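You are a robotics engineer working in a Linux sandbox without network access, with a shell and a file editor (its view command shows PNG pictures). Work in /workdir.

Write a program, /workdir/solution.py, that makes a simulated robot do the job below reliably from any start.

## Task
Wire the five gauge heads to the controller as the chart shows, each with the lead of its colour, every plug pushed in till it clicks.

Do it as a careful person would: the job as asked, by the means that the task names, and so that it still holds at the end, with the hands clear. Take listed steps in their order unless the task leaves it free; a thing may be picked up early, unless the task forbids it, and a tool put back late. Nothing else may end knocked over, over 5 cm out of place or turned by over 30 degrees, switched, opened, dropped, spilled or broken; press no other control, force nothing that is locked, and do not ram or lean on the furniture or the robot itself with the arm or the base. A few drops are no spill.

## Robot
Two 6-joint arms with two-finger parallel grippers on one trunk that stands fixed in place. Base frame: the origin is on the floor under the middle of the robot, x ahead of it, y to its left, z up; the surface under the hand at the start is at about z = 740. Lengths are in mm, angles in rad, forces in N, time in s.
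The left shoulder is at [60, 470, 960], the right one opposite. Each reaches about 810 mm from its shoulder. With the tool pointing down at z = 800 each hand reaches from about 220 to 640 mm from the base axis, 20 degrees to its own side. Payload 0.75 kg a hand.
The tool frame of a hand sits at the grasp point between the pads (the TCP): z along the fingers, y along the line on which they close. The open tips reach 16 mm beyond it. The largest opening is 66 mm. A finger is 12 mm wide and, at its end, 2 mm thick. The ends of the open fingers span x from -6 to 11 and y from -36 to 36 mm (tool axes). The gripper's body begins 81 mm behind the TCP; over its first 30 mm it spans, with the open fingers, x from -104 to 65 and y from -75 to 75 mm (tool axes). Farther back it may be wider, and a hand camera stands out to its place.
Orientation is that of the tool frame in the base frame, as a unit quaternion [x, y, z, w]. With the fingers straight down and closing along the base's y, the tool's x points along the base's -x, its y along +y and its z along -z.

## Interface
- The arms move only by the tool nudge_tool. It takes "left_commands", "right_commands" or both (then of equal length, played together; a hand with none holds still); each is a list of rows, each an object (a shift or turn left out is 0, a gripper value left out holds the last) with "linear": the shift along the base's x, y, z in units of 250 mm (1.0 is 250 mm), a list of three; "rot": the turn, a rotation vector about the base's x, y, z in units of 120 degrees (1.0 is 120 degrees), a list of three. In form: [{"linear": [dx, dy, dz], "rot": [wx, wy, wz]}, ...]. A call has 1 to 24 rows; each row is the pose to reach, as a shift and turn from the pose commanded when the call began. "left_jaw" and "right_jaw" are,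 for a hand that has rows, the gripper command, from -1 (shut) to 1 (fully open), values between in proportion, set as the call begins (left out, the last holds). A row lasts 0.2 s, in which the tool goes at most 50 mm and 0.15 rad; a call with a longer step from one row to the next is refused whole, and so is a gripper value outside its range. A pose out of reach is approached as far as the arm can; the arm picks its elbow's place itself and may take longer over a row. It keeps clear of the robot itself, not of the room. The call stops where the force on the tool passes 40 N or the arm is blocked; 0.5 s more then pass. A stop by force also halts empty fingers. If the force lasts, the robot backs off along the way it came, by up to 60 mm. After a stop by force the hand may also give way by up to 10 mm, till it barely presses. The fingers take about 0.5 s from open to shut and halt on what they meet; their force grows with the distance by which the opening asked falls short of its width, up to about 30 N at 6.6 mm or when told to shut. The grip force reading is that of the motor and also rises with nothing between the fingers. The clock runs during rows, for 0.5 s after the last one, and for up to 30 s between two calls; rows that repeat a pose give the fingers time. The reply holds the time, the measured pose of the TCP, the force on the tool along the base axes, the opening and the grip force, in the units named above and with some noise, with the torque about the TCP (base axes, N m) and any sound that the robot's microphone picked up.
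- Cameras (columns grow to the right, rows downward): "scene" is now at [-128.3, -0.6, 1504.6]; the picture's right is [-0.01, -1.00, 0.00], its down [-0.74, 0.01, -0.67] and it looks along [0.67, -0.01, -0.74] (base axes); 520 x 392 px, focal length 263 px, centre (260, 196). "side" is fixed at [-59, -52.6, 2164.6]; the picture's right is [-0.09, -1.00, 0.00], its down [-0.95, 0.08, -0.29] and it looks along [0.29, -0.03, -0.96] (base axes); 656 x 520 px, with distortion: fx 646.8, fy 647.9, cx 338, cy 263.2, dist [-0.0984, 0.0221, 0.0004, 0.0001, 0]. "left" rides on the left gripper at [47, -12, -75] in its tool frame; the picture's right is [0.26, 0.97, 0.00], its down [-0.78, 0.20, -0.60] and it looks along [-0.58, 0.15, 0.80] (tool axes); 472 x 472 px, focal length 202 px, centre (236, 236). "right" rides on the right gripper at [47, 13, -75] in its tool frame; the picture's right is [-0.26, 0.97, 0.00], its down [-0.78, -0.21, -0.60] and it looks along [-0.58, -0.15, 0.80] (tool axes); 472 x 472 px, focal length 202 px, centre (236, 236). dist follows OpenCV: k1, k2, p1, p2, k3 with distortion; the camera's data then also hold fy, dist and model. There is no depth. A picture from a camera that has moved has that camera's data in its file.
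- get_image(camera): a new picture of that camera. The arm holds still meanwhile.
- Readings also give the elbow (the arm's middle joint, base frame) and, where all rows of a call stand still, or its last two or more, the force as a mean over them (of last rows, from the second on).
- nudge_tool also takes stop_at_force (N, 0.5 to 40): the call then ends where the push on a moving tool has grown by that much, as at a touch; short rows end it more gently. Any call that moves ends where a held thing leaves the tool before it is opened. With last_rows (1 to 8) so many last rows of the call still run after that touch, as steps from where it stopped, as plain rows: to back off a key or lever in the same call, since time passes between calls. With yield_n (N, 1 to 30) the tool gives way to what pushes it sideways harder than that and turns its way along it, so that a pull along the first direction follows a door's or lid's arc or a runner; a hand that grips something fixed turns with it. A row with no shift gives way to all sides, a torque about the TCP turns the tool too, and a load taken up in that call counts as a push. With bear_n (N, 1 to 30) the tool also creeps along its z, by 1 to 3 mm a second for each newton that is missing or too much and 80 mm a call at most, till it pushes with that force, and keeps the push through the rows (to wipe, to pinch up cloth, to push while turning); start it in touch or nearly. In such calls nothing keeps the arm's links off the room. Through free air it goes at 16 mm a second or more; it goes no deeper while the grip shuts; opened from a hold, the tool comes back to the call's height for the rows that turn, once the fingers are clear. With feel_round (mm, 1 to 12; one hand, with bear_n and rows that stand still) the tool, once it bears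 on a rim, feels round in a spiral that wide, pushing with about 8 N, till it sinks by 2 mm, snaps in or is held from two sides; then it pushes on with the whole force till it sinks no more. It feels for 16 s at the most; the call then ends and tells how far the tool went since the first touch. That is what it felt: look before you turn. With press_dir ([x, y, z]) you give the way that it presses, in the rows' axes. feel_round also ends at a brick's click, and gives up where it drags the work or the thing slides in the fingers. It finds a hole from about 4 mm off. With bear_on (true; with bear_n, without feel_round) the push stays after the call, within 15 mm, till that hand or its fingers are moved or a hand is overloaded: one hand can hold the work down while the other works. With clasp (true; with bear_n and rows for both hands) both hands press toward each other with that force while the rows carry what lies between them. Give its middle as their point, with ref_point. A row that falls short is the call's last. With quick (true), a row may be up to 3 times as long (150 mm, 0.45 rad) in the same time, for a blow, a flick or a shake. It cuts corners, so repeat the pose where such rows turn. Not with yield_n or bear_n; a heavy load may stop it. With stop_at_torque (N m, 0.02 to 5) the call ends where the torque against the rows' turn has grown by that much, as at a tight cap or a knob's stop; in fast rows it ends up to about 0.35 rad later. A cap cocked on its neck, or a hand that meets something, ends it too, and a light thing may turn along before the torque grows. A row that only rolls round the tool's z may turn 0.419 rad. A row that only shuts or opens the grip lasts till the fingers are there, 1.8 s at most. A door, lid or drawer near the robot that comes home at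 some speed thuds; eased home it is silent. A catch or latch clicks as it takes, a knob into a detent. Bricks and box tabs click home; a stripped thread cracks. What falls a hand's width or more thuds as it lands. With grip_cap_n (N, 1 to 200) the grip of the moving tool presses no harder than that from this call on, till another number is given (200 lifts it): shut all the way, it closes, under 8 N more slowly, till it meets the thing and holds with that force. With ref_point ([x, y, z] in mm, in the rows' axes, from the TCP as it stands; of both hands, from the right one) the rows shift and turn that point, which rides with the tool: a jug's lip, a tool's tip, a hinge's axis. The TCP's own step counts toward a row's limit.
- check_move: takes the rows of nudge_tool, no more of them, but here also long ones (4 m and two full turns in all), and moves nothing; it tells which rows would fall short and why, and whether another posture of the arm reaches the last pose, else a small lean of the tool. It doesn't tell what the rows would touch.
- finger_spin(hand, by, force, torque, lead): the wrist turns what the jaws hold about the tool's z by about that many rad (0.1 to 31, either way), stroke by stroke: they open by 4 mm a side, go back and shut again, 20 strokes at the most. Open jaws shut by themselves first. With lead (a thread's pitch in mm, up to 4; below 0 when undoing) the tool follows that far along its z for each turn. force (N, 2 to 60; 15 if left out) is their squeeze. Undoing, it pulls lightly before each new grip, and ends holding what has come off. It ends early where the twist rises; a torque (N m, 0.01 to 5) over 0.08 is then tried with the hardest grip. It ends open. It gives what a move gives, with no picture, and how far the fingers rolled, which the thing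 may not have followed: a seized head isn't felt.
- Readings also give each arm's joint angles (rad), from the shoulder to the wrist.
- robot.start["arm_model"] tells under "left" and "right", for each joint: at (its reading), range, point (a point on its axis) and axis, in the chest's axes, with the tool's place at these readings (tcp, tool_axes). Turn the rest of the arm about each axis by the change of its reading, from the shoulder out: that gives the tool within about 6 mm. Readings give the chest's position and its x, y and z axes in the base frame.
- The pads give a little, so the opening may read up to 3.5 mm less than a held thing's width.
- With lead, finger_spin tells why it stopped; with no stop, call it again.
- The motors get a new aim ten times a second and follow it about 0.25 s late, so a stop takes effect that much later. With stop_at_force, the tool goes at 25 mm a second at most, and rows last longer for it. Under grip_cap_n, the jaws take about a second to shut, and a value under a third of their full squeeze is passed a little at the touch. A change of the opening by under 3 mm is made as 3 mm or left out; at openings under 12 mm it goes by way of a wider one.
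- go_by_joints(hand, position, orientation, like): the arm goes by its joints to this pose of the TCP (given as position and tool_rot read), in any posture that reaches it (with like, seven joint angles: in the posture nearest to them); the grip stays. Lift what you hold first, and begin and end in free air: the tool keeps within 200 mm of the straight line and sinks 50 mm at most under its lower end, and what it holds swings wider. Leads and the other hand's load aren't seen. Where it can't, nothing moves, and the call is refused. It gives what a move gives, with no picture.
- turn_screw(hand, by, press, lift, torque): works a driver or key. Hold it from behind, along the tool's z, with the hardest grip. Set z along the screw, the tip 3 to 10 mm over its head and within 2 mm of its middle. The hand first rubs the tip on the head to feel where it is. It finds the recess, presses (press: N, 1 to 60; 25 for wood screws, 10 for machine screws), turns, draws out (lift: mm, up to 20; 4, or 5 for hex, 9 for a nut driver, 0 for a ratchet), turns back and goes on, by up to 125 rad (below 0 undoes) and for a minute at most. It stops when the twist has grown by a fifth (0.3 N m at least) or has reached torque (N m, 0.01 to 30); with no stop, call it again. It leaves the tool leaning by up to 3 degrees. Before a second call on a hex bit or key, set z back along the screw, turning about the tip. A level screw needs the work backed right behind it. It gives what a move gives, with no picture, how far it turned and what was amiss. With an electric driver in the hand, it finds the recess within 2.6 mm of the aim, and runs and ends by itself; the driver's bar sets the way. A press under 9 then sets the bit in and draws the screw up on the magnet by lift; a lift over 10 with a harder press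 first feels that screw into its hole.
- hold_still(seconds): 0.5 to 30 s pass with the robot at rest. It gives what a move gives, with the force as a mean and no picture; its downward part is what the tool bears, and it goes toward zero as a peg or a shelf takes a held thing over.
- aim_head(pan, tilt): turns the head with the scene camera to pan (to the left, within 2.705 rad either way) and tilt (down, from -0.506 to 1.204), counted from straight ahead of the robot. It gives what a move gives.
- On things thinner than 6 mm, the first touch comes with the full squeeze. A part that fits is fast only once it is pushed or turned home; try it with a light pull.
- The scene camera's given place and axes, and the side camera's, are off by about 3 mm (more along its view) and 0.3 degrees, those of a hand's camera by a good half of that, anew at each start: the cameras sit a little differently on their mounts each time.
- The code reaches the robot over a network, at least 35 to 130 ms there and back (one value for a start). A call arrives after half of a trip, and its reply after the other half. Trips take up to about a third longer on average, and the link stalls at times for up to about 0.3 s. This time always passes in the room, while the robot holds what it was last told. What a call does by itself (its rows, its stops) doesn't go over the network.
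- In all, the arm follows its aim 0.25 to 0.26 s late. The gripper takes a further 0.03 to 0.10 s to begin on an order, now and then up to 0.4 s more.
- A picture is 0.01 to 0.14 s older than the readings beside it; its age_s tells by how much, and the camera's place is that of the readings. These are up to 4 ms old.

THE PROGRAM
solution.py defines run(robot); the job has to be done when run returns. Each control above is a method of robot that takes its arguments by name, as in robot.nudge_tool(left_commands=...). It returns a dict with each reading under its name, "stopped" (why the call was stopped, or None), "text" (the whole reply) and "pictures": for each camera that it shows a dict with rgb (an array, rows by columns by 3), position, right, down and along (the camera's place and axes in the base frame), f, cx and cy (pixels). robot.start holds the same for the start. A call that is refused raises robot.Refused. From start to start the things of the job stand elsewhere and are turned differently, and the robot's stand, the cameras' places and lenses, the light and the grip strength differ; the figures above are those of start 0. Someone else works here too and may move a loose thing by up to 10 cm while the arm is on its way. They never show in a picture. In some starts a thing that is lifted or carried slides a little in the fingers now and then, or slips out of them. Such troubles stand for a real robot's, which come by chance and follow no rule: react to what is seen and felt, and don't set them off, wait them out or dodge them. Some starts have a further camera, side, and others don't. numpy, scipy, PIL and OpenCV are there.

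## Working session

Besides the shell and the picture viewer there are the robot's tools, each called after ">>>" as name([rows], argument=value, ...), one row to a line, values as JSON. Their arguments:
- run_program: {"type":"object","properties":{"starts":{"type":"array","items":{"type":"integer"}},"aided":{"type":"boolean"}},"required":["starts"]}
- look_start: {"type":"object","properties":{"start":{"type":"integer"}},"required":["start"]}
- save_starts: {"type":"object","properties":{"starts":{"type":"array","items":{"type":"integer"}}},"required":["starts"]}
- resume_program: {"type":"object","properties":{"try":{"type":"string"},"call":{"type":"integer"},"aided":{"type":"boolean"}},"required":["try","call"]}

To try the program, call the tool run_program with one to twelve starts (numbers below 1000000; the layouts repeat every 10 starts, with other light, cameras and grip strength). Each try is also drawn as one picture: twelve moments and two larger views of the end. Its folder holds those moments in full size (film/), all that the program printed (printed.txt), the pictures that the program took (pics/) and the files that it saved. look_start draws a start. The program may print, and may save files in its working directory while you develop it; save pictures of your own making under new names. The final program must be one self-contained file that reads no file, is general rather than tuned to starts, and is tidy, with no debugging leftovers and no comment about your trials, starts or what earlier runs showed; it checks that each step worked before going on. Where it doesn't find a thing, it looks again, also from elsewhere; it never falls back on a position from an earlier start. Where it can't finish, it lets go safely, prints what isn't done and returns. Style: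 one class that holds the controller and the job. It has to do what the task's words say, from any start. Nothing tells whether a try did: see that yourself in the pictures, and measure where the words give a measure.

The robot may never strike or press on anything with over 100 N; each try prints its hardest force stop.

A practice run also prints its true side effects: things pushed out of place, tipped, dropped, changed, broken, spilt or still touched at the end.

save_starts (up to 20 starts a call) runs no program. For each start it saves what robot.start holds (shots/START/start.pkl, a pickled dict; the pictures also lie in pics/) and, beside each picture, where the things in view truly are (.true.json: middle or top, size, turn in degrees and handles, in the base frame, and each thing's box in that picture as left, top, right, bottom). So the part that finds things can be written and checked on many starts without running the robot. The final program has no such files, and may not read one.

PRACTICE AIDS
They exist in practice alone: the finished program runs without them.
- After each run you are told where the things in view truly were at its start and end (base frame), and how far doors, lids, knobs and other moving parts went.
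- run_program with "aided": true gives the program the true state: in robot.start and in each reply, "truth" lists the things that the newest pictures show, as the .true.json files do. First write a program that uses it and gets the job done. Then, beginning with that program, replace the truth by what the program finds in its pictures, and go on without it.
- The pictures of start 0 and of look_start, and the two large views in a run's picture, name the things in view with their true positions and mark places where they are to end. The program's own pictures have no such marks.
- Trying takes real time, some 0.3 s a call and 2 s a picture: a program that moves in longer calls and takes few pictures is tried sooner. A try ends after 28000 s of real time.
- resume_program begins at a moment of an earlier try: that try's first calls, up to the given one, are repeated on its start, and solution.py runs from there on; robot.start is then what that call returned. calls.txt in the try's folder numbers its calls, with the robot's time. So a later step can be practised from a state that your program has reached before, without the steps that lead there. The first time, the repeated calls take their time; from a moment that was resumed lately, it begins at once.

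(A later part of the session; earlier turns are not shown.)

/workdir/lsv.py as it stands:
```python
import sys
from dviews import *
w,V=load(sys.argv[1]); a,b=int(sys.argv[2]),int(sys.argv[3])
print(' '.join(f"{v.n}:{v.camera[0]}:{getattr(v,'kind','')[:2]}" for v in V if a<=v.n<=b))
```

```bash
cd /workdir && awk -F'[][ ]' '$2>=565' runs/024_start132/log.txt | grep -v -e option -e "rig " -e survey | cut -c1-210 | head -70
```

```text
[568 t727 r1520] CLICKED [0.  0.5] -4.4(0.7,0.2) -3.5(0.2,0.5) | -0.3(-0.1,1.1) 0.2(-0.2,1.1) 1.9 3.4 3.9 4.6 5.8 5.9 9.6! 9.9 9.8
[569 t728 r1522] grip right 27 -> 27.0 at [ 499.2 -299.2  807.6] F [1.5, 1.5, 0.9]
[571 t731 r1526] SEATED 8 CH1 C CH5 D A CH2 CH3 E
[578 t738 r1540] PLAN blue B (207,179,93 r0) left direct tilt 21 lean 21 along 4 high 0 flip 0 open 25 cost 10.0
[582 t747 r1550] close True q0.92 [209.8 179.  748.1] [94.6  0.1  1.8] truth [(array([205.2, 175.4, 747. ]), 94.0, 90, [740.0, 754.0])]
[585 t752 r1555] grip left 0 -> 17.0 at [214.9 177.5 762.2] F [6.9, -7.2, 8.3]
[588 t754 r1562] held q0.91 tip [ 1.3 -0.   4.1] tilt 17.8 yaxis [-0.03  1.    0.05] w 15.0
[592 t760 r1578] held q0.94 tip [2.8 0.3 2.4] tilt 19.5 yaxis [-0.01  1.    0.07] w 15.0
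[595 t762 r1584] held q0.94 tip [2.5 0.1 2.7] tilt 19.3 yaxis [-0.01  1.    0.07] w 15.0
[615 t780 r1625] STOP stopped (left hand): the force on the tool passed its limit at 40 N (the readings are from [array([498., 180., 814.]), array([ 373., -412.,  977.])]
[619 t783 r1632] STOP stopped (left hand): the force on the tool passed its limit at 40 N (the readings are from [array([498., 180., 814.]), array([ 373., -412.,  976.])]
[623 t787 r1640] STOP stopped (left hand): the force on the tool passed its limit at 40 N (the readings are from [array([501., 181., 814.]), array([ 373., -412.,  976.])]
[624 t788 r1642] MISSED [0.  0.5] -4.5(1.2,0.7) -2.9(0.1,0.9) | -0.9(-1.0,0.4) 0.2(-0.8,0.3) 0.4(-0.7,0.2) 1.3(-0.6,0.5) 2.4 3.0 4.7 5.4 6.1 6.3 6.9 7.1S 7.2 7.3 7.4 7.4S 7.5 7.7 10.2 10.6S 10.6
[629 t793 r1657] held q0.92 tip [3.7 0.2 2.4] tilt 17.4 yaxis [-0.01  1.    0.05] w 15.0
[632 t795 r1664] held q0.96 tip [3.7 0.2 2.4] tilt 17.3 yaxis [-0.02  1.    0.04] w 15.0
[651 t812 r1703] STOP stopped (left hand): the force on the tool passed its limit at 40 N (the readings are from [array([500., 181., 814.]), array([ 373., -411.,  976.])]
[655 t815 r1711] STOP stopped (left hand): the force on the tool passed its limit at 40 N (the readings are from [array([502., 181., 815.]), array([ 373., -411.,  976.])]
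[658 t818 r1717] STOP stopped (left hand): the force on the tool passed its limit at 40 N (the readings are from [array([503., 181., 815.]), array([ 373., -411.,  976.])]
[659 t819 r1718] MISSED [0.  0.5] -8.3 -6.5 | -1.8(1.0,0.5) 0.5(-0.2,0.8) 1.4(-0.8,0.7) 1.7 2.5 4.5 5.5 5.8 6.2 6.6 7.3 7.6 7.8S 8.0 8.1 8.3 9.9S 10.1 10.4 10.7S 10.7
[663 t823 r1731] held q0.97 tip [5.7 0.2 3. ] tilt 18.5 yaxis [-0.02  1.    0.04] w 15.0
[666 t826 r1737] held q0.96 tip [5.7 0.2 3. ] tilt 18.3 yaxis [-0.02  1.    0.04] w 15.0
[685 t842 r1776] STOP stopped (left hand): the force on the tool passed its limit at 40 N (the readings are from [array([501., 180., 815.]), array([ 373., -412.,  976.])]
[688 t845 r1782] STOP stopped (left hand): the force on the tool passed its limit at 40 N (the readings are from [array([501., 180., 815.]), array([ 373., -412.,  976.])]
[691 t848 r1788] STOP stopped (left hand): the force on the tool passed its limit at 40 N (the readings are from [array([503., 181., 815.]), array([ 373., -412.,  976.])]
[692 t848 r1789] MISSED [0.  1.8] -6.7 -4.6(-0.0,1.9) | -0.7(0.0,1.7) 1.0(-0.7,1.4) 1.5 3.0 4.8 4.8 5.0 5.4 5.9 6.8 7.1 7.1S 7.2 7.3 7.2S 7.5 7.9 8.8S 8.7
[696 t853 r1802] held q0.97 tip [7.1 0.2 3. ] tilt 20.0 yaxis [-0.01  1.    0.04] w 15.0
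[700 t856 r1812] held q0.98 tip [7.1 0.3 3. ] tilt 20.7 yaxis [-0.01  1.    0.03] w 15.0
[723 t876 r1858] CLICKED [1.3 0.5] -4.4(2.0,0.0) -3.3(1.3,0.9) | -0.1(0.0,0.2) 0.7(-0.3,0.2) 1.1(-0.6,0.2) 1.7 4.2 5.4 5.9 6.7 7.0 7.2 9.7 11.6! 11.6 11.4
[724 t878 r1862] grip left 27 -> 27.0 at [505.8 180.9 814.3] F [-1.4, 0.9, 0.0]
[730 t887 r1873] PLAN blue CH4 (244,-247,-97 r0) right direct tilt 35 lean -14 along 4 high 0 flip 0 open 25 cost 3.9
[734 t895 r1883] close True q0.88 [ 245.9 -246.4  748. ] [-98.    0.6   0.1] truth [(array([ 244.3, -249.4,  747. ]), 263.0, 90, [740.0, 754.0])]
[737 t899 r1888] grip right 0 -> 15.0 at [ 250.1 -241.5  760.8] F [-0.6, -2.6, 8.0]
[740 t902 r1895] held q0.88 tip [ 0.6 -0.1  0.9] tilt 33.6 yaxis [ 0.04  1.   -0.01] w 15.0
[744 t908 r1913] held q0.86 tip [ 2.9 -0.4 -0.1] tilt 33.2 yaxis [ 0.    1.   -0.01] w 15.0
[747 t910 r1920] held q0.93 tip [ 3.7 -0.5 -0.8] tilt 35.9 yaxis [-0.    1.    0.01] w 15.0
[766 t926 r1957] CLICKED [0.  0.5] -7.6 -6.0 | -2.5(0.5,0.7) -0.7(0.3,0.8) 0.2(0.7,0.6) 0.2(0.6,0.6) 0.6(0.4,0.6) 2.9 4.0 4.3 5.1 5.2 8.9! 9.1 9.0
[767 t928 r1959] grip right 27 -> 27.0 at [ 495.4 -100.3  807.7] F [6.6, 8.4, -2.4]
[769 t931 r1963] SEATED 10 CH1 C CH5 D A CH2 CH3 E B CH4
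[773 t934 r1967] INSPECT white E 0.9 q0.76 [(array([ 499.4, -300. ,  795. ]), 0.0, 91, [787.0, 802.0])]
[776 t936 r1970] INSPECT green D 0.3 q0.89 [(array([ 499.4, -230. ,  795. ]), 0.0, 90, [788.0, 802.0])]
[779 t939 r1974] INSPECT green CH5 0.7 q0.98 [(array([ 499.4, -144. ,  795. ]), -1.0, 90, [788.0, 802.0])]
[782 t941 r1977] INSPECT blue CH4 0.7 q0.98 [(array([ 499.4, -102. ,  795. ]), 0.0, 91, [787.0, 802.0])]
[785 t943 r1981] INSPECT white CH3 1.1 q0.79 [(array([499.4, -60. , 795. ]), 0.0, 91, [787.0, 802.0])]
[789 t949 r1989] grip right 0 -> 15.0 at [493.8 -57.1 806.4] F [-9.3, -11.4, 5.6]
[795 t955 r1998] STOP stopped (right hand): the force on the tool passed its limit at 40 N (the readings are fro [array([373., 413., 981.]), array([494., -57., 807.])]
[798 t957 r2003] MISSED [0. 0.] | 9.6 9.6 9.5 9.6 9.7 9.6S 9.7 9.7 9.5
[799 t958 r2005] grip right 27 -> 27.0 at [493.5 -56.6 806.5] F [-3.5, -5.9, -1.5]
[803 t962 r2012] INSPECT white CH3 0.5 q0.82 [(array([499.4, -60. , 795. ]), -1.0, 90, [788.0, 802.0])]
[806 t965 r2015] INSPECT red CH2 0.3 q0.95 [(array([499.4, -18. , 795. ]), 0.0, 90, [788.0, 802.0])]
[810 t972 r2023] INSPECT yellow CH1 0.4 q1.00 [(array([499.4,  24. , 795. ]), 0.0, 90, [788.0, 802.0])]
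[813 t975 r2027] INSPECT yellow C 0.6 q1.00 [(array([499.4, 110. , 795. ]), 0.0, 90, [788.0, 802.0])]
[816 t977 r2030] INSPECT blue B 0.1 q0.95 [(array([499.4, 180. , 795. ]), 0.0, 89, [788.0, 803.0])]
[819 t979 r2033] INSPECT red A 0.3 q0.93 [(array([499.4, 250. , 795. ]), 1.0, 90, [788.0, 802.0])]
[821 t982 r2036] END {'E': 'white', 'D': 'green', 'CH5': 'green', 'CH4': 'blue', 'CH3': 'white', 'CH2': 'red', 'CH1': 'yellow', 'C': 'yellow', 'B': 'blue', 'A': 'red'} 10
```

```bash
cd /workdir && grep -e INSPECT -e "MISSED \[0. 0.\]" -e "CLICKED \[0. 0.\]" runs/024_start13[05]/log.txt | cut -c15-190
```

```text
130/log.txt:[662 t823 r1667] INSPECT white E 0.7 q0.79 [(array([ 499.4, -350. ,  795. ]), 0.0, 91, [787.0, 802.0])]
130/log.txt:[665 t825 r1671] INSPECT green D 0.5 q0.83 [(array([ 499.4, -280. ,  795. ]), 0.0, 91, [787.0, 802.0])]
130/log.txt:[668 t828 r1674] INSPECT green CH5 0.8 q0.91 [(array([ 499.4, -192.9,  795. ]), -2.0, 90, [788.0, 802.0])]
130/log.txt:[671 t830 r1677] INSPECT blue CH4 0.3 q0.96 [(array([ 499.4, -152. ,  795. ]), 0.0, 90, [788.0, 803.0])]
130/log.txt:[674 t832 r1681] INSPECT white CH3 0.6 q0.88 [(array([ 499.4, -110. ,  795. ]), -1.0, 91, [787.0, 802.0])]
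130/log.txt:[677 t834 r1684] INSPECT red CH2 0.3 q0.78 [(array([499.4, -68. , 795. ]), 0.0, 90, [788.0, 802.0])]
130/log.txt:[683 t838 r1690] INSPECT yellow CH1 None None [(array([500.4,  60. , 795. ]), 0.0, 90, [788.0, 802.0])]
130/log.txt:[687 t845 r1698] INSPECT yellow C 0.4 q0.98 [(array([500.4,  60. , 795. ]), 0.0, 90, [788.0, 802.0])]
130/log.txt:[690 t847 r1701] INSPECT blue B 0.4 q0.94 [(array([499.4, 130. , 795. ]), 1.0, 90, [788.0, 802.0])]
130/log.txt:[693 t849 r1704] INSPECT red A 0.1 q0.96 [(array([500.4, 200. , 795. ]), 0.0, 90, [788.0, 802.0])]
130/log.txt:[742 t901 r1837] INSPECT white E 0.5 q0.82 [(array([ 499.4, -351.1,  796. ]), 2.0, 88, [788.0, 803.0])]
130/log.txt:[745 t903 r1840] INSPECT green D 0.4 q0.93 [(array([ 499.4, -280. ,  795. ]), -1.0, 90, [788.0, 802.0])]
130/log.txt:[748 t905 r1843] INSPECT green CH5 0.7 q0.89 [(array([ 499.4, -192.9,  795. ]), -2.0, 90, [788.0, 802.0])]
130/log.txt:[751 t907 r1846] INSPECT blue CH4 0.0 q0.89 [(array([ 499.4, -152. ,  795. ]), 0.0, 90, [788.0, 802.0])]
130/log.txt:[754 t910 r1850] INSPECT white CH3 0.7 q0.93 [(array([ 499.4, -110. ,  795. ]), -1.0, 91, [787.0, 802.0])]
130/log.txt:[757 t912 r1852] INSPECT red CH2 0.5 q0.93 [(array([499.4, -68. , 795. ]), 0.0, 90, [788.0, 802.0])]
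130/log.txt:[760 t914 r1856] INSPECT yellow CH1 0.0 q0.88 [(array([499.4, -27. , 796. ]), 1.0, 88, [788.0, 804.0])]
130/log.txt:[764 t921 r1863] INSPECT yellow C 0.2 q0.93 [(array([500.4,  60. , 795. ]), 0.0, 90, [788.0, 802.0])]
130/log.txt:[767 t923 r1866] INSPECT blue B 0.6 q0.89 [(array([499.4, 130. , 795. ]), 1.0, 90, [788.0, 802.0])]
130/log.txt:[770 t925 r1869] INSPECT red A 0.1 q0.96 [(array([500.4, 200. , 795. ]), 0.0, 90, [788.0, 802.0])]
135/log.txt:[651 t769 r1675] INSPECT white E 2.2 q0.69 [(array([ 499.4, -300. ,  795. ]), 0.0, 90, [788.0, 802.0])]
135/log.txt:[665 t783 r1695] MISSED [0. 0.] | 8.7 8.7 8.6 8.7 8.7 8.8 8.8 8.8
135/log.txt:[670 t788 r1702] INSPECT white E 1.7 q0.74 [(array([ 499.4, -300. ,  795. ]), 0.0, 90, [788.0, 802.0])]
135/log.txt:[681 t798 r1718] MISSED [0. 0.] | 9.8 9.8 9.8 10.0 9.9 10.0 10.2 10.0
135/log.txt:[686 t804 r1725] INSPECT white E 1.8 q0.70 [(array([ 499.4, -300. ,  795. ]), 0.0, 90, [788.0, 802.0])]
135/log.txt:[689 t806 r1728] INSPECT green D 0.2 q0.79 [(array([ 499.4, -230. ,  795. ]), 0.0, 90, [788.0, 802.0])]
135/log.txt:[692 t808 r1731] INSPECT green CH5 0.6 q0.98 [(array([ 499.4, -144. ,  795. ]), 0.0, 91, [787.0, 802.0])]
135/log.txt:[695 t810 r1733] INSPECT blue CH4 0.4 q0.98 [(array([ 500.4, -102. ,  795. ]), 0.0, 90, [788.0, 802.0])]
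135/log.txt:[698 t812 r1737] INSPECT white CH3 0.2 q0.99 [(array([500.4, -60. , 795. ]), 0.0, 90, [788.0, 802.0])]
135/log.txt:[701 t814 r1739] INSPECT red CH2 0.3 q0.93 [(array([499.4, -18. , 795. ]), 0.0, 90, [788.0, 802.0])]
135/log.txt:[705 t822 r1747] INSPECT yellow CH1 -0.0 q1.00 [(array([500.4,  24. , 795. ]), 0.0, 90, [788.0, 802.0])]
135/log.txt:[708 t824 r1751] INSPECT yellow C 0.5 q0.95 [(array([500.4, 110. , 795. ]), 0.0, 90, [788.0, 802.0])]
135/log.txt:[711 t826 r1754] INSPECT blue B 0.2 q0.95 [(array([499.4, 180. , 795. ]), 0.0, 91, [787.0, 802.0])]
135/log.txt:[714 t828 r1757] INSPECT red A 0.7 q0.98 [(array([499.4, 250. , 795. ]), 0.0, 91, [787.0, 802.0])]
```

```bash
cd /workdir && grep -e PLAN -e LAID -e "close " -e STOP -e MISSED -e FAILED -e HEARD -e TETHER -e CLICKED -e SEATED runs/024_start130/log.txt | cut -c1-190 | grep -i -e yellow -e SEATED -e STOP -e FAILED -e CLICKED -e "close False" | cut -c1-170
```

```text
[107 t143 r252] SEATED 0
[133 t182 r325] SEATED 0
[160 t224 r413] SEATED 0
[167 t234 r431] PLAN yellow C (220,-219,-143 r0) right move tilt 35 lean 0 along 4 high 0 flip 0 open 28 cost 1.2
[185 t264 r490] LAID yellow [360. 100. 747.] [75.  0.  0.]
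[195 t279 r512] PLAN yellow C (359,106,85 r0) left direct tilt 35 lean 0 along 4 high 0 flip 0 open 28 cost 0.8
[195 t279 r512] SEATED 0
[196 t279 r516] PLAN yellow C (359,106,85 r0) left direct tilt 35 lean 0 along 4 high 0 flip 0 open 28 cost 0.8
[232 t319 r598] CLICKED [0.  0.5] -8.2 -6.2 | -2.4(-0.7,0.7) -1.7(-0.9,0.2) 0.8(-0.0,0.5) 1.9 3.8 4.8 5.0 5.6 6.3 6.8 10.6! 10.7 10.6
[239 t328 r610] PLAN yellow CH1 (524,-392,-67 r0) right move tilt 21 lean 28 along 4 high 0 flip 1 open 25 cost 10.4
[252 t348 r639] PLAN yellow CH1 (527,-389,-63 r0) right move tilt 21 lean 28 along 10 high 0 flip 1 open 25 cost 13.1
[265 t369 r670] PLAN yellow CH1 (531,-387,-61 r0) right move tilt 21 lean 28 along 10 high 3 flip 1 open 25 cost 19.6
[278 t389 r698] PLAN yellow CH1 (530,-387,-61 r0) right move tilt 28 lean 28 along 4 high 3 flip 1 open 25 cost 19.8
[291 t410 r728] PLAN yellow None
[291 t410 r728] SEATED 1 C
[337 t462 r861] CLICKED [0.  0.5] -4.2(1.0,0.5) -3.4(-0.2,0.3) | -0.6(0.6,0.6) 0.1(0.4,0.7) 1.4(0.3,0.7) 2.0 3.9 4.7 5.8 6.3 9.4! 9.9 9.9
[381 t511 r989] CLICKED [0.  0.5] -8.3 -6.5 | -2.6(-0.3,0.8) -1.3(0.1,-0.4) -0.7(0.3,-0.7) 1.0(0.4,-0.4) 2.9 3.9 4.2 4.5 5.3 5.5 9.1! 9.9 9.8
[384 t515 r995] SEATED 3 C CH5 D
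[429 t564 r1112] CLICKED [0.  0.5] -8.8 -5.6 | -1.2(0.4,1.1) 0.5(-0.0,0.3) 1.5 2.1 3.5 4.4 5.0 6.2 6.4 7.0 9.5 11.1! 11.2 11.2
[474 t612 r1243] CLICKED [0.  0.5] -5.6 -4.6(-0.3,0.9) | -2.0(0.7,0.6) -1.8(0.7,0.7) -0.4(0.4,0.7) -0.0(0.4,0.8) 2.5 3.9 4.3 4.9 8.2! 9.4 9.3
[477 t616 r1249] SEATED 5 C CH5 D A CH2
[521 t666 r1353] CLICKED [0.  0.5] -8.1 -5.7 | -1.2(0.5,0.6) -0.2(0.2,0.4) -0.1(0.1,0.3) 1.9 3.8 4.3 4.8 5.3 8.7! 10.2 10.1
[565 t716 r1453] CLICKED [0.  0.5] -8.3 -5.2 | -2.5(1.1,0.8) -1.4(1.0,0.9) -0.4(1.2,0.6) -0.3(1.3,0.6) 2.1 3.1 3.5 3.9 4.7 7.7! 8.9 8.7
[568 t720 r1458] SEATED 7 C CH5 D A CH2 E CH3
[613 t770 r1561] CLICKED [0.  0.5] -6.1 -4.8(0.4,1.0) | -1.3(0.2,0.7) -0.8(0.1,0.5) 1.1(-0.3,0.5) 2.1 3.8 4.5 5.1 5.7 6.5 8.9! 9.7 10.0
[655 t816 r1657] CLICKED [0.  0.5] -6.4 -5.4 | -0.8(-0.0,0.6) 1.1(-0.1,0.4) 1.9 3.9 5.1 5.8 6.4 7.2 10.8! 11.0 10.9
[658 t820 r1662] SEATED 9 C CH5 D A CH2 E CH3 B CH4
[683 t838 r1690] TRAVEL FAILED right [489.9  -9.3 869.5] [-165.   12. -180.] None
[697 t854 r1712] PLAN yellow CH1 (479,-321,-70 r0) right move tilt 0 lean 21 along -9 high 0 flip 0 open 25 cost 17.0
[729 t888 r1813] STOP stopped (right hand): the force on the tool passed its limit at 40 N (the readings are fro [array([373., 413., 980.]), array([486., -24., 816.])]
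[731 t890 r1818] STOP stopped (right hand): the force on the tool passed its limit at 40 N (the readings are fro [array([373., 413., 980.]), array([486., -24., 817.])]
[734 t892 r1826] STOP stopped (right hand): the force on the tool passed its limit at 40 N (the readings are fro [array([373., 413., 980.]), array([491., -25., 816.])]
[735 t893 r1827] CLICKED [0.  0.5] -7.7 -6.4 | -2.1(0.2,0.6) -1.4(0.3,0.6) 0.1(0.2,0.5) 0.9(0.4,0.6) 0.9(0.5,0.6) 3.7 4.2 4.7 5.3S 5.8 5.5S 6.2 10.4! 10.2S 10.3
[738 t897 r1831] SEATED 10 E D CH5 CH4 CH3 CH2 C B A CH1
```

View /workdir/runs/024_start138/film.png

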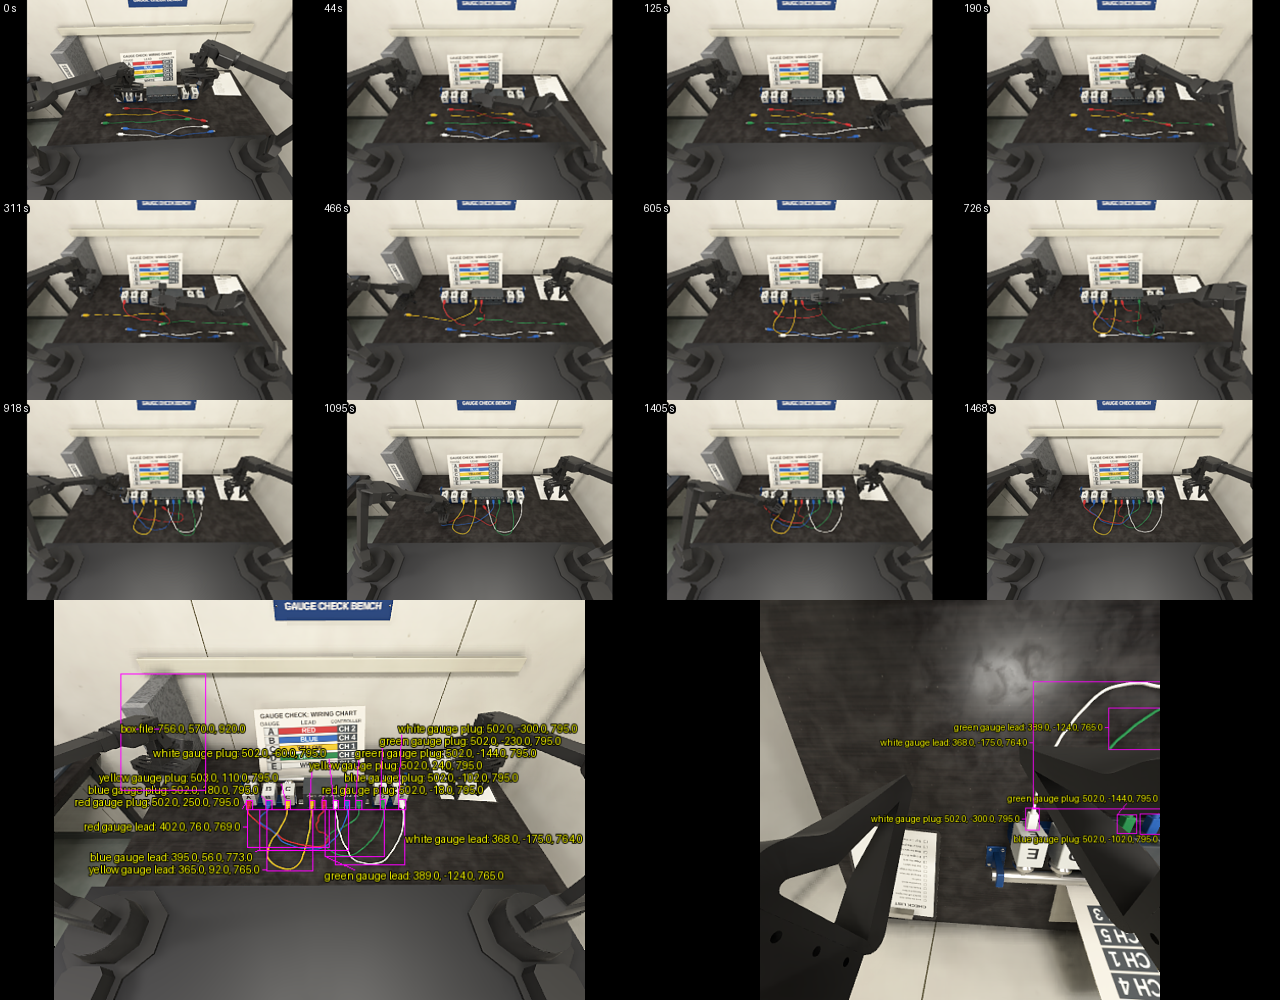

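```bash
cd /workdir && awk -F'[][ ]' '($2>=160 && $2<=196) || ($2>=232 && $2<=292)' runs/024_start130/log.txt | grep -v -e "rig " | cut -c1-200
```

```text
[160 t224 r412] survey right [ 460. -115.  932.] b(261,-418,-86|1.16) g(281,-622,-95|1.33) w(302,-459,-90|0.94) r(424,-318,-80|1.34) g(433,-98,77|1.29)
[160 t224 r413]   option D [ 281. -622.  747.] -95 roll 0 right direct tilt 28 lean 0 along 4 high 0 flip 0 open 28 cost 0.0
[160 t224 r413]   option CH5 [433. -98. 747.] 77 roll 0 right direct tilt 28 lean 0 along 4 high 0 flip 0 open 28 cost 0.0
[160 t224 r413]   option CH5 [433. -98. 747.] 77 roll 0 left move tilt 35 lean -14 along 4 high 0 flip 1 open 25 cost 8.0
[160 t224 r413]   option D [ 281. -622.  747.] -95 roll 0 right move tilt 10 lean 0 along 4 high 0 flip 0 open 28 cost 0.0
[160 t224 r413]   option CH5 [433. -98. 747.] 77 roll 0 right move tilt 21 lean 0 along 4 high 0 flip 0 open 28 cost 0.6
[160 t224 r413] PLAN green CH5 (433,-98,77 r0) right direct tilt 28 lean 0 along 4 high 0 flip 0 open 28 cost 0.0
[160 t224 r413] SEATED 0
[164 t229 r422] survey right [ 379. -115.  975.] b(261,-418,-86|1.16) w(302,-459,-90|0.94) r(424,-318,-80|1.34) g(281,-622,-95|1.33) g(433,-98,77|1.29) y(220,-219,-143|1.27) w(296,91,93|1.20)
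[167 t234 r429] survey right [ 458. -400.  937.] b(261,-418,-86|1.16) w(302,-459,-90|0.94) r(424,-318,-80|1.34) g(281,-622,-95|1.33) g(433,-98,77|1.29) y(220,-219,-143|1.27) w(296,91,93|1.20) y(534,-4
[167 t234 r430]   option C [ 220. -219.  747.] -143 roll 0 left move tilt 28 lean 28 along -36 high 0 flip 0 open 19 cost 27.7
[167 t234 r430]   place [380. 100. 747.] [-90.   0.   0.] cost 6.8 0.2s
[167 t234 r430]   option CH1 [ 534. -439.  747.] -90 roll 0 right move tilt 28 lean 0 along 4 high 0 flip 1 open 28 cost 2.9
[167 t234 r430]   place [ 440. -620.  747.] [-61.3   0.    0. ] cost 16.3 0.2s
[167 t234 r430]   option C [ 220. -219.  747.] -143 roll 0 right move tilt 35 lean 0 along 4 high 0 flip 0 open 28 cost 1.2
[167 t234 r431]   place [360. 100. 747.] [75.  0.  0.] cost 10.8 0.2s
[167 t234 r431] PLAN yellow C (220,-219,-143 r0) right move tilt 35 lean 0 along 4 high 0 flip 0 open 28 cost 1.2
[172 t246 r444] close True q0.99 [ 223.4 -218.4  749.5] [-143.3    1.9    0.4] truth [(array([ 216.1, -218.5,  747. ]), 216.0, 89, [740.0, 754.0])]
[178 t253 r456] grip right 0 -> 15.0 at [ 227.3 -215.6  758.7] F [1.9, 3.9, 3.7]
[181 t256 r465] held q0.84 tip [ 3.9 -0.1 -2.6] tilt 35.2 yaxis [-0.02  1.    0.  ] w 15.0
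[181 t256 r465]   place [360. 100. 747.] [75.  0.  0.] cost 10.8 0.2s
[185 t264 r490] grip right 30 -> 29.7 at [358.7  95.1 759.3] F [-7.4, -11.4, 4.7]
[185 t264 r490] LAID yellow [360. 100. 747.] [75.  0.  0.]
[191 t274 r503] survey left [378. 115. 986.] r(322,219,92|1.22) b(228,130,93|1.31) y(359,106,85|1.28) w(297,88,92|1.23)
[195 t279 r511] survey right [ 459. -401.  937.] r(322,219,92|1.22) b(228,130,93|1.31) y(359,106,85|1.28) w(297,88,92|1.23) r(425,-316,-80|1.30) y(531,-410,-68|1.24)
[195 t279 r512]   option C [359. 106. 747.] 85 roll 0 left direct tilt 35 lean 0 along 4 high 0 flip 0 open 28 cost 0.8
[195 t279 r512]   option C [359. 106. 747.] 85 roll 0 left move tilt 10 lean 0 along 4 high 0 flip 0 open 28 cost 0.0
[195 t279 r512]   place [280. 340. 747.] [90.  0.  0.] cost 6.7 0.2s
[195 t279 r512]   option CH1 [ 531. -410.  747.] -68 roll 0 right move tilt 0 lean 21 along 10 high 0 flip 0 open 25 cost 7.6
[195 t279 r512]   place [ 440. -440.  747.] [-68.5   0.    0. ] cost 3.9 0.2s
[195 t279 r512]   option C [359. 106. 747.] 85 roll 0 right move tilt 35 lean 0 along 4 high 0 flip 0 open 28 cost 1.2
[195 t279 r512]   place [300. 140. 747.] [90.  0.  0.] cost 14.1 0.2s
[195 t279 r512] PLAN yellow C (359,106,85 r0) left direct tilt 35 lean 0 along 4 high 0 flip 0 open 28 cost 0.8
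[195 t279 r512] SEATED 0
[196 t279 r516]   option C [359. 106. 747.] 85 roll 0 left direct tilt 35 lean 0 along 4 high 0 flip 0 open 28 cost 0.8
[196 t279 r516]   option C [359. 106. 747.] 85 roll 0 left move tilt 10 lean 0 along 4 high 0 flip 0 open 28 cost 0.0
[196 t279 r516]   place [280. 340. 747.] [90.  0.  0.] cost 6.7 0.2s
[196 t279 r516]   option CH1 [ 531. -410.  747.] -68 roll 0 right move tilt 0 lean 21 along 10 high 0 flip 0 open 25 cost 7.6
[196 t279 r516]   place [ 440. -440.  747.] [-68.5   0.    0. ] cost 3.9 0.2s
[196 t279 r516]   option C [359. 106. 747.] 85 roll 0 right move tilt 35 lean 0 along 4 high 0 flip 0 open 28 cost 1.2
[196 t279 r516]   place [300. 140. 747.] [90.  0.  0.] cost 14.1 0.2s
[196 t279 r516] PLAN yellow C (359,106,85 r0) left direct tilt 35 lean 0 along 4 high 0 flip 0 open 28 cost 0.8
[232 t319 r598] CLICKED [0.  0.5] -8.2 -6.2 | -2.4(-0.7,0.7) -1.7(-0.9,0.2) 0.8(-0.0,0.5) 1.9 3.8 4.8 5.0 5.6 6.3 6.8 10.6! 10.7 10.6
[233 t320 r599] grip left 27 -> 26.9 at [500.1  61.7 807.6] F [-1.9, 2.4, -0.6]
[239 t328 r609] survey right [ 459. -401.  934.] r(424,-315,-81|1.27) y(524,-392,-67|1.29)
[239 t328 r610]   option CH1 [ 524. -392.  747.] -67 roll 0 right move tilt 21 lean 28 along 4 high 0 flip 1 open 25 cost 10.4
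[239 t328 r610]   place [ 420. -400.  747.] [-90.   0.   0.] cost 1.6 0.1s
[239 t328 r610] PLAN yellow CH1 (524,-392,-67 r0) right move tilt 21 lean 28 along 4 high 0 flip 1 open 25 cost 10.4
[243 t335 r620] close True q0.81 [ 522.9 -396.3  750.1] [-67.7  -1.9   0.4] truth [(array([ 517. , -393.6,  747. ]), -67.0, 90, [740.0, 754.0])]
[246 t339 r625] grip right 0 -> 0.0 at [ 522.4 -411.2  767.4] F [-10.9, 1.2, 7.5]
[247 t340 r627] grip right 25 -> 24.8 at [ 522.6 -409.8  766.6] F [-1.2, -1.6, 5.4]
[252 t348 r639] survey right [ 461. -399.  935.] r(424,-315,-80|1.29) y(527,-389,-63|1.24)
[252 t348 r639]   option CH1 [ 527. -389.  747.] -63 roll 0 right move tilt 21 lean 28 along 10 high 0 flip 1 open 25 cost 13.1
[252 t348 r639]   place [ 420. -400.  747.] [-90.   0.   0.] cost 1.7 0.1s
[252 t348 r639] PLAN yellow CH1 (527,-389,-63 r0) right move tilt 21 lean 28 along 10 high 0 flip 1 open 25 cost 13.1
[256 t356 r650] close True q0.78 [ 526.3 -393.6  750.1] [-63.6  -1.5   0.2] truth [(array([ 519.8, -390.7,  747. ]), -63.0, 90, [740.0, 754.0])]
[259 t360 r656] grip right 0 -> 0.0 at [ 528.3 -413.2  765.8] F [-9.1, 0.2, 6.7]
[260 t361 r658] grip right 25 -> 24.8 at [ 528.8 -412.1  766.2] F [-6.0, 0.0, 5.0]
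[265 t369 r669] survey right [ 460. -399.  936.] r(424,-315,-80|1.27) y(531,-387,-61|1.10)
[265 t369 r670]   option CH1 [ 531. -387.  747.] -61 roll 0 right move tilt 21 lean 28 along 10 high 3 flip 1 open 25 cost 19.6
[265 t369 r670]   place [ 420. -400.  747.] [-90.   0.   0.] cost 1.8 0.1s
[265 t369 r670] PLAN yellow CH1 (531,-387,-61 r0) right move tilt 21 lean 28 along 10 high 3 flip 1 open 25 cost 19.6
[269 t376 r681] close True q0.77 [ 529.9 -391.4  750.5] [-61.7  -2.1   0.5] truth [(array([ 523.7, -388.7,  747. ]), -60.0, 90, [740.0, 754.0])]
[272 t380 r685] grip right 0 -> 0.0 at [ 528.5 -410.   768.2] F [-11.6, 0.1, 7.2]
[273 t381 r686] grip right 25 -> 24.8 at [ 528.9 -409.8  768.3] F [-9.5, 0.6, 6.1]
[278 t389 r697] survey right [ 460. -399.  935.] r(424,-315,-81|1.30) y(530,-387,-61|1.15)
[278 t389 r698]   option CH1 [ 530. -387.  747.] -61 roll 0 right move tilt 28 lean 28 along 4 high 3 flip 1 open 25 cost 19.8
[278 t389 r698]   place [ 420. -400.  747.] [-90.   0.   0.] cost 1.8 0.1s
[278 t389 r698] PLAN yellow CH1 (530,-387,-61 r0) right move tilt 28 lean 28 along 4 high 3 flip 1 open 25 cost 19.8
[282 t397 r709] close True q0.77 [ 530.2 -390.8  749.8] [-61.2  -1.4   0.5] truth [(array([ 523.7, -388.7,  747. ]), -60.0, 90, [740.0, 754.0])]
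[285 t401 r714] grip right 0 -> 0.0 at [ 528.4 -406.3  768. ] F [-9.4, 0.2, 5.5]
[286 t402 r716] grip right 25 -> 24.8 at [ 528.7 -406.1  768.1] F [-6.2, 0.1, 5.1]
[291 t410 r728] survey right [ 458. -399.  936.] r(424,-315,-80|1.28) y(533,-383,-58|1.21)
[291 t410 r728] PLAN yellow None
[291 t410 r728] SEATED 1 C
```

```bash
cd /workdir && cat vw.py | head -30; python lsv.py 024_start130 160 292
```

```text
import sys
from dviews import *
# vw.py RUN cols scale n... : whole pictures (hand pictures turned upright; scene cropped)
w,V=load(sys.argv[1]); cols=int(sys.argv[2]); sc=float(sys.argv[3]); sel=sys.argv[4:]; ims=[];lab=[]
for v in V:
    if str(v.n) in sel or ('scene' in sel and v.camera=='scene'):
        im=cv2.imread(v.file)
        im=cv2.resize(im[150:308,90:420],None,fx=2,fy=2,interpolation=cv2.INTER_CUBIC) if v.camera=='scene' else im[::-1,::-1].copy()
        ims.append(im); lab.append(f'{v.n} {v.camera[0]}')
mont(ims,cols,'tmp/a.png',sc,lab)
160:r:su 161:s: 164:r:su 167:r:su 172:r:cl 181:r:he 186:s: 191:l:su 195:r:su 196:s: 200:l:cl 206:l:he 210:l:he 213:l:he 239:r:su 243:r:cl 252:r:su 256:r:cl 265:r:su 269:r:cl 278:r:su 282:r:cl 291:r:su 292:s:
```

```bash
cd /workdir && python vw.py 024_start130 3 1 167 195 239 243 256 291
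```

```text
(no output)
```

View /workdir/tmp/a.png

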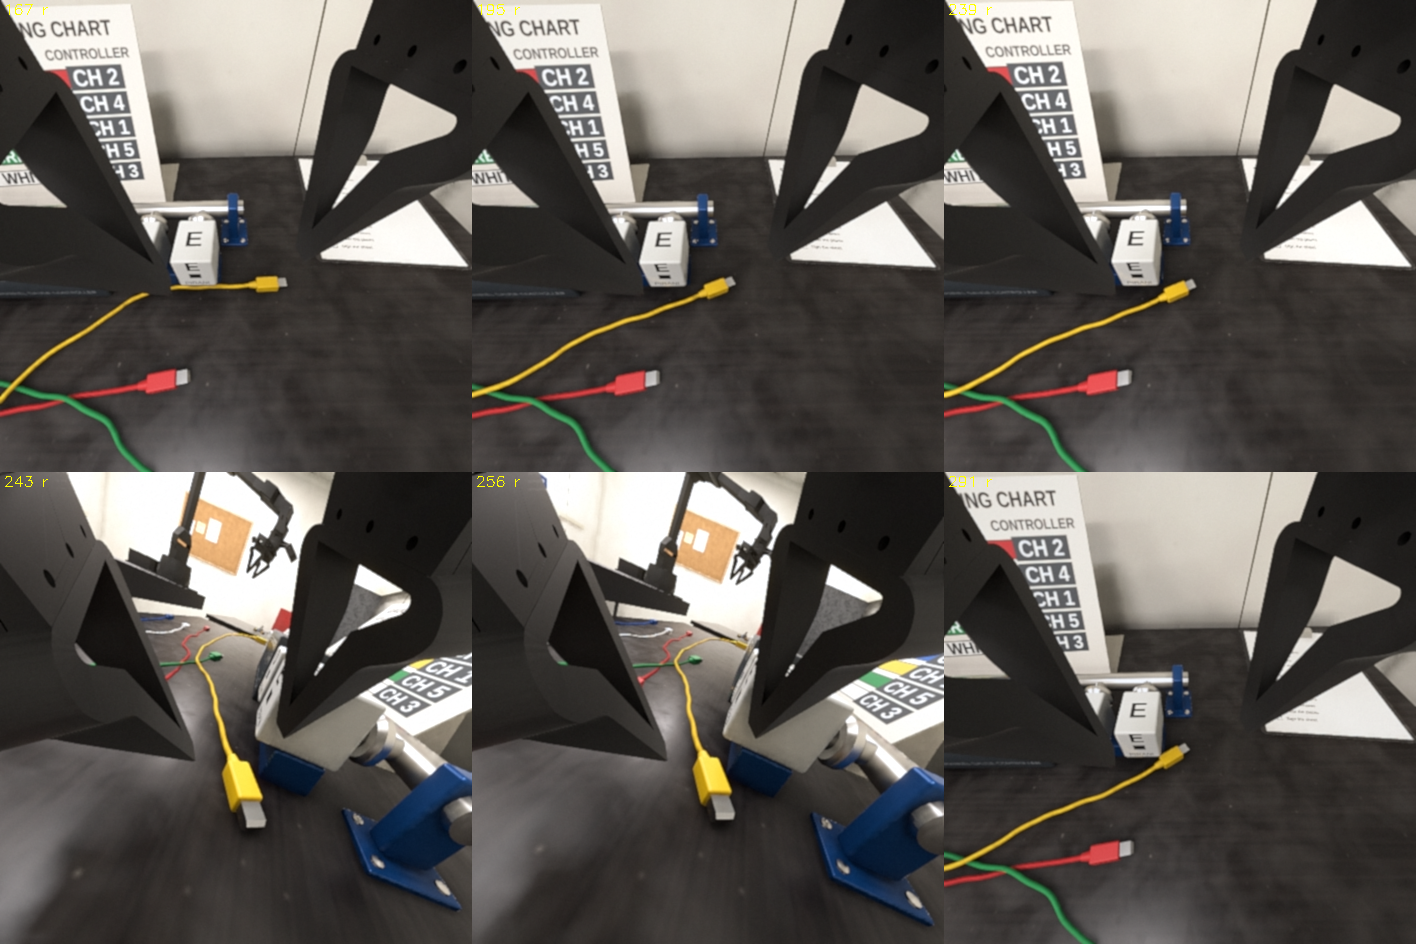

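```bash
cd /workdir && awk -F'[][ ]' '($2>=256 && $2<=450)' runs/024_start138/log.txt | grep -v -e "rig " -e option -e survey | cut -c1-170; python lsv.py 024_start138 256 450
```

```text
[256 t330 r617] CLICKED [0.  0.5] -7.8 -5.9 | -2.2(-0.5,0.5) -0.9(-0.0,0.2) -0.6(-0.1,0.1) 0.5(-0.3,0.1) 0.6(-0.4,0.1) 2.5 4.1 4.7 5.7 5.8 6.1 10.1! 10.2 9.9
[257 t331 r619] grip right 27 -> 27.1 at [494.2 -16.4 808.7] F [5.1, 8.1, -0.7]
[259 t334 r623] SEATED 2 A CH2
[267 t342 r637] PLAN yellow CH1 (429,-26,-91 r0) left direct tilt 35 lean 7 along 4 high 0 flip 0 open 25 cost 2.0
[271 t349 r649] close True q1.00 [427.3 -26.4 746.6] [-91.    0.3  -0.3] truth [(array([429. , -28.4, 747. ]), 269.0, 90, [740.0, 754.0])]
[277 t361 r693] grip left 0 -> 6.8 at [433.  -23.  770.3] F [0.7, -0.9, 21.7]
[278 t362 r698] grip left 25 -> 24.6 at [428.  -24.5 769. ] F [-3.7, 1.1, 23.0]
[288 t378 r727] PLAN yellow CH1 (436,-19,-87 r0) left direct tilt 35 lean 7 along 4 high 3 flip 0 open 25 cost 3.8
[292 t385 r737] close True q0.90 [434.  -20.2 746.5] [-87.4   0.4  -0.5] truth [(array([434.9, -22.4, 747. ]), -88.0, 90, [740.0, 754.0])]
[298 t392 r762] grip left 0 -> 15.6 at [436.4 -15.3 766.9] F [9.1, -9.8, 11.4]
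[301 t397 r784] grip left 25 -> 23.1 at [439.2 -16.2 773. ] F [-9.7, 11.2, 18.1]
[311 t411 r810] PLAN yellow CH1 (417,-17,-90 r0) left direct tilt 35 lean 0 along -3 high 3 flip 0 open 23 cost 5.9
[315 t418 r820] close True q0.94 [415.3 -17.6 746.4] [-90.2  -0.1  -0.1] truth [(array([417. , -19.4, 747. ]), 270.0, 90, [740.0, 754.0])]
[321 t426 r850] grip left 0 -> 15.0 at [413.2  -7.1 760.2] F [-1.4, 2.0, 5.3]
[324 t429 r863] held q0.97 tip [-1.8  0.5  0.3] tilt 35.4 yaxis [0.01 1.   0.  ] w 15.0
[329 t436 r888] held q0.92 tip [-1.5  0.3  0.7] tilt 34.5 yaxis [-0.  1. -0.] w 15.0
[332 t438 r896] held q0.95 tip [-1.3  0.4  0.4] tilt 34.6 yaxis [0.   1.   0.01] w 15.0
[351 t453 r940] CLICKED [0.  0.5] -8.0 -6.5 | -2.0(-0.5,1.2) -0.4(-0.3,0.4) 0.1(-0.3,0.4) 1.3(0.0,0.3) 2.3 4.3 4.6 5.2 6.0 7.0 9.7! 11.0 10.7
[352 t454 r942] grip left 27 -> 27.1 at [489.5  26.4 808.2] F [-4.3, 6.0, -2.1]
[357 t462 r953] PLAN yellow C (420,499,83 r0) left direct tilt 35 lean 0 along 4 high 0 flip 0 open 28 cost 0.0
[361 t468 r964] close True q0.99 [422.6 499.8 746.8] [83.   0.1 -0.6] truth [(array([422.7, 497.4, 747. ]), 83.0, 90, [740.0, 754.0])]
[365 t473 r971] grip left 0 -> 15.2 at [421.1 495.2 758.5] F [5.7, -2.6, 3.8]
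[368 t476 r980] held q0.99 tip [ 4.5  0.2 -1.7] tilt 34.0 yaxis [0.03 1.   0.01] w 15.2
[372 t482 r1004] held q0.90 tip [ 4.6  0.2 -1.7] tilt 34.2 yaxis [0.03 1.   0.01] w 15.2
[375 t484 r1011] held q0.95 tip [ 4.5  0.2 -1.8] tilt 34.1 yaxis [0.03 1.   0.01] w 15.2
[396 t501 r1058] CLICKED [0.  0.5] -5.9 -5.0 | -2.1(1.0,0.1) -0.6(0.1,0.2) 0.3(-0.5,0.1) 0.4(-0.4,0.1) 1.4(-0.3,0.3) 2.1 4.8 5.7 5.8 6.4 6.9 10.7! 10.9 10.8
[397 t502 r1060] grip left 27 -> 27.1 at [496.9 112.3 806.7] F [5.7, -6.6, -0.1]
[399 t505 r1064] SEATED 4 A CH2 CH1 C
[407 t517 r1082] PLAN green CH5 (387,-5,86 r0) right direct tilt 35 lean 0 along 4 high 0 flip 0 open 28 cost 0.0
[411 t524 r1092] close True q0.89 [387.   -4.8 746.9] [86.6 -0.8  1.1] truth [(array([386.8,  -7.6, 747. ]), 86.0, 90, [740.0, 754.0])]
[414 t528 r1099] grip right 0 -> 15.2 at [388.6  -9.4 758.9] F [-8.0, -8.7, 6.8]
[417 t531 r1111] held q0.76 tip [1.  1.  0.2] tilt 31.4 yaxis [-0.03  1.   -0.01] w 15.2
[418 t534 r1125] STOP stopped in row 11 (right hand): the force on the tool passed its limit at 40 N (the readin [array([373., 412., 979.]), array([401., -92., 848.])]
[419 t534 r1130] TRAVEL FAILED right [ 427.8 -140.8  838.1] [-177.8   31.3 -179.1] [ 0.9   0.47  1.78 -0.74  0.67  1.4 ]
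[419 t534 r1130]   place [320.   0. 747.] [90.  0.  0.] cost 1.0 0.2s
[425 t544 r1185] grip right 30 -> 29.7 at [321.1  -8.7 762.3] F [1.3, 0.5, -1.3]
[425 t544 r1185] LAID green [320.   0. 747.] [90.  0.  0.]
[433 t556 r1213] PLAN green CH5 (323,-7,89 r0) right direct tilt 35 lean 0 along 4 high 3 flip 0 open 23 cost 4.7
[438 t567 r1228] close True q0.64 [325.1  -4.9 747.4] [89.  -0.3  0.2] truth [(array([325. ,  -8.6, 747. ]), 89.0, 90, [740.0, 754.0])]
[442 t574 r1251] grip right 0 -> 15.0 at [326.  -11.2 761.5] F [2.3, 3.7, 5.3]
[445 t577 r1265] held q0.84 tip [0.5 0.9 3.2] tilt 32.7 yaxis [ 0.    1.   -0.01] w 15.0
[446 t581 r1285] HEARD pop
[450 t584 r1299] held q0.97 tip [4.  0.3 1.3] tilt 34.8 yaxis [0.   1.   0.01] w 15.0
260:s: 263:r:su 267:l:su 271:l:cl 284:r:su 288:l:su 292:l:cl 307:r:su 311:l:su 315:l:cl 324:l:he 329:l:he 332:l:he 357:l:su 361:l:cl 368:l:he 372:l:he 375:l:he 400:s: 404:r:su 407:r:su 411:r:cl 417:r:he 426:s: 430:r:su 433:l:su 438:r:cl 445:r:he 450:r:he
```

```bash
cd /workdir && python vw.py 024_start138 4 0.8 267 271 292 407 411 417 433 438 445 450 400 426
```

```text
(no output)
```

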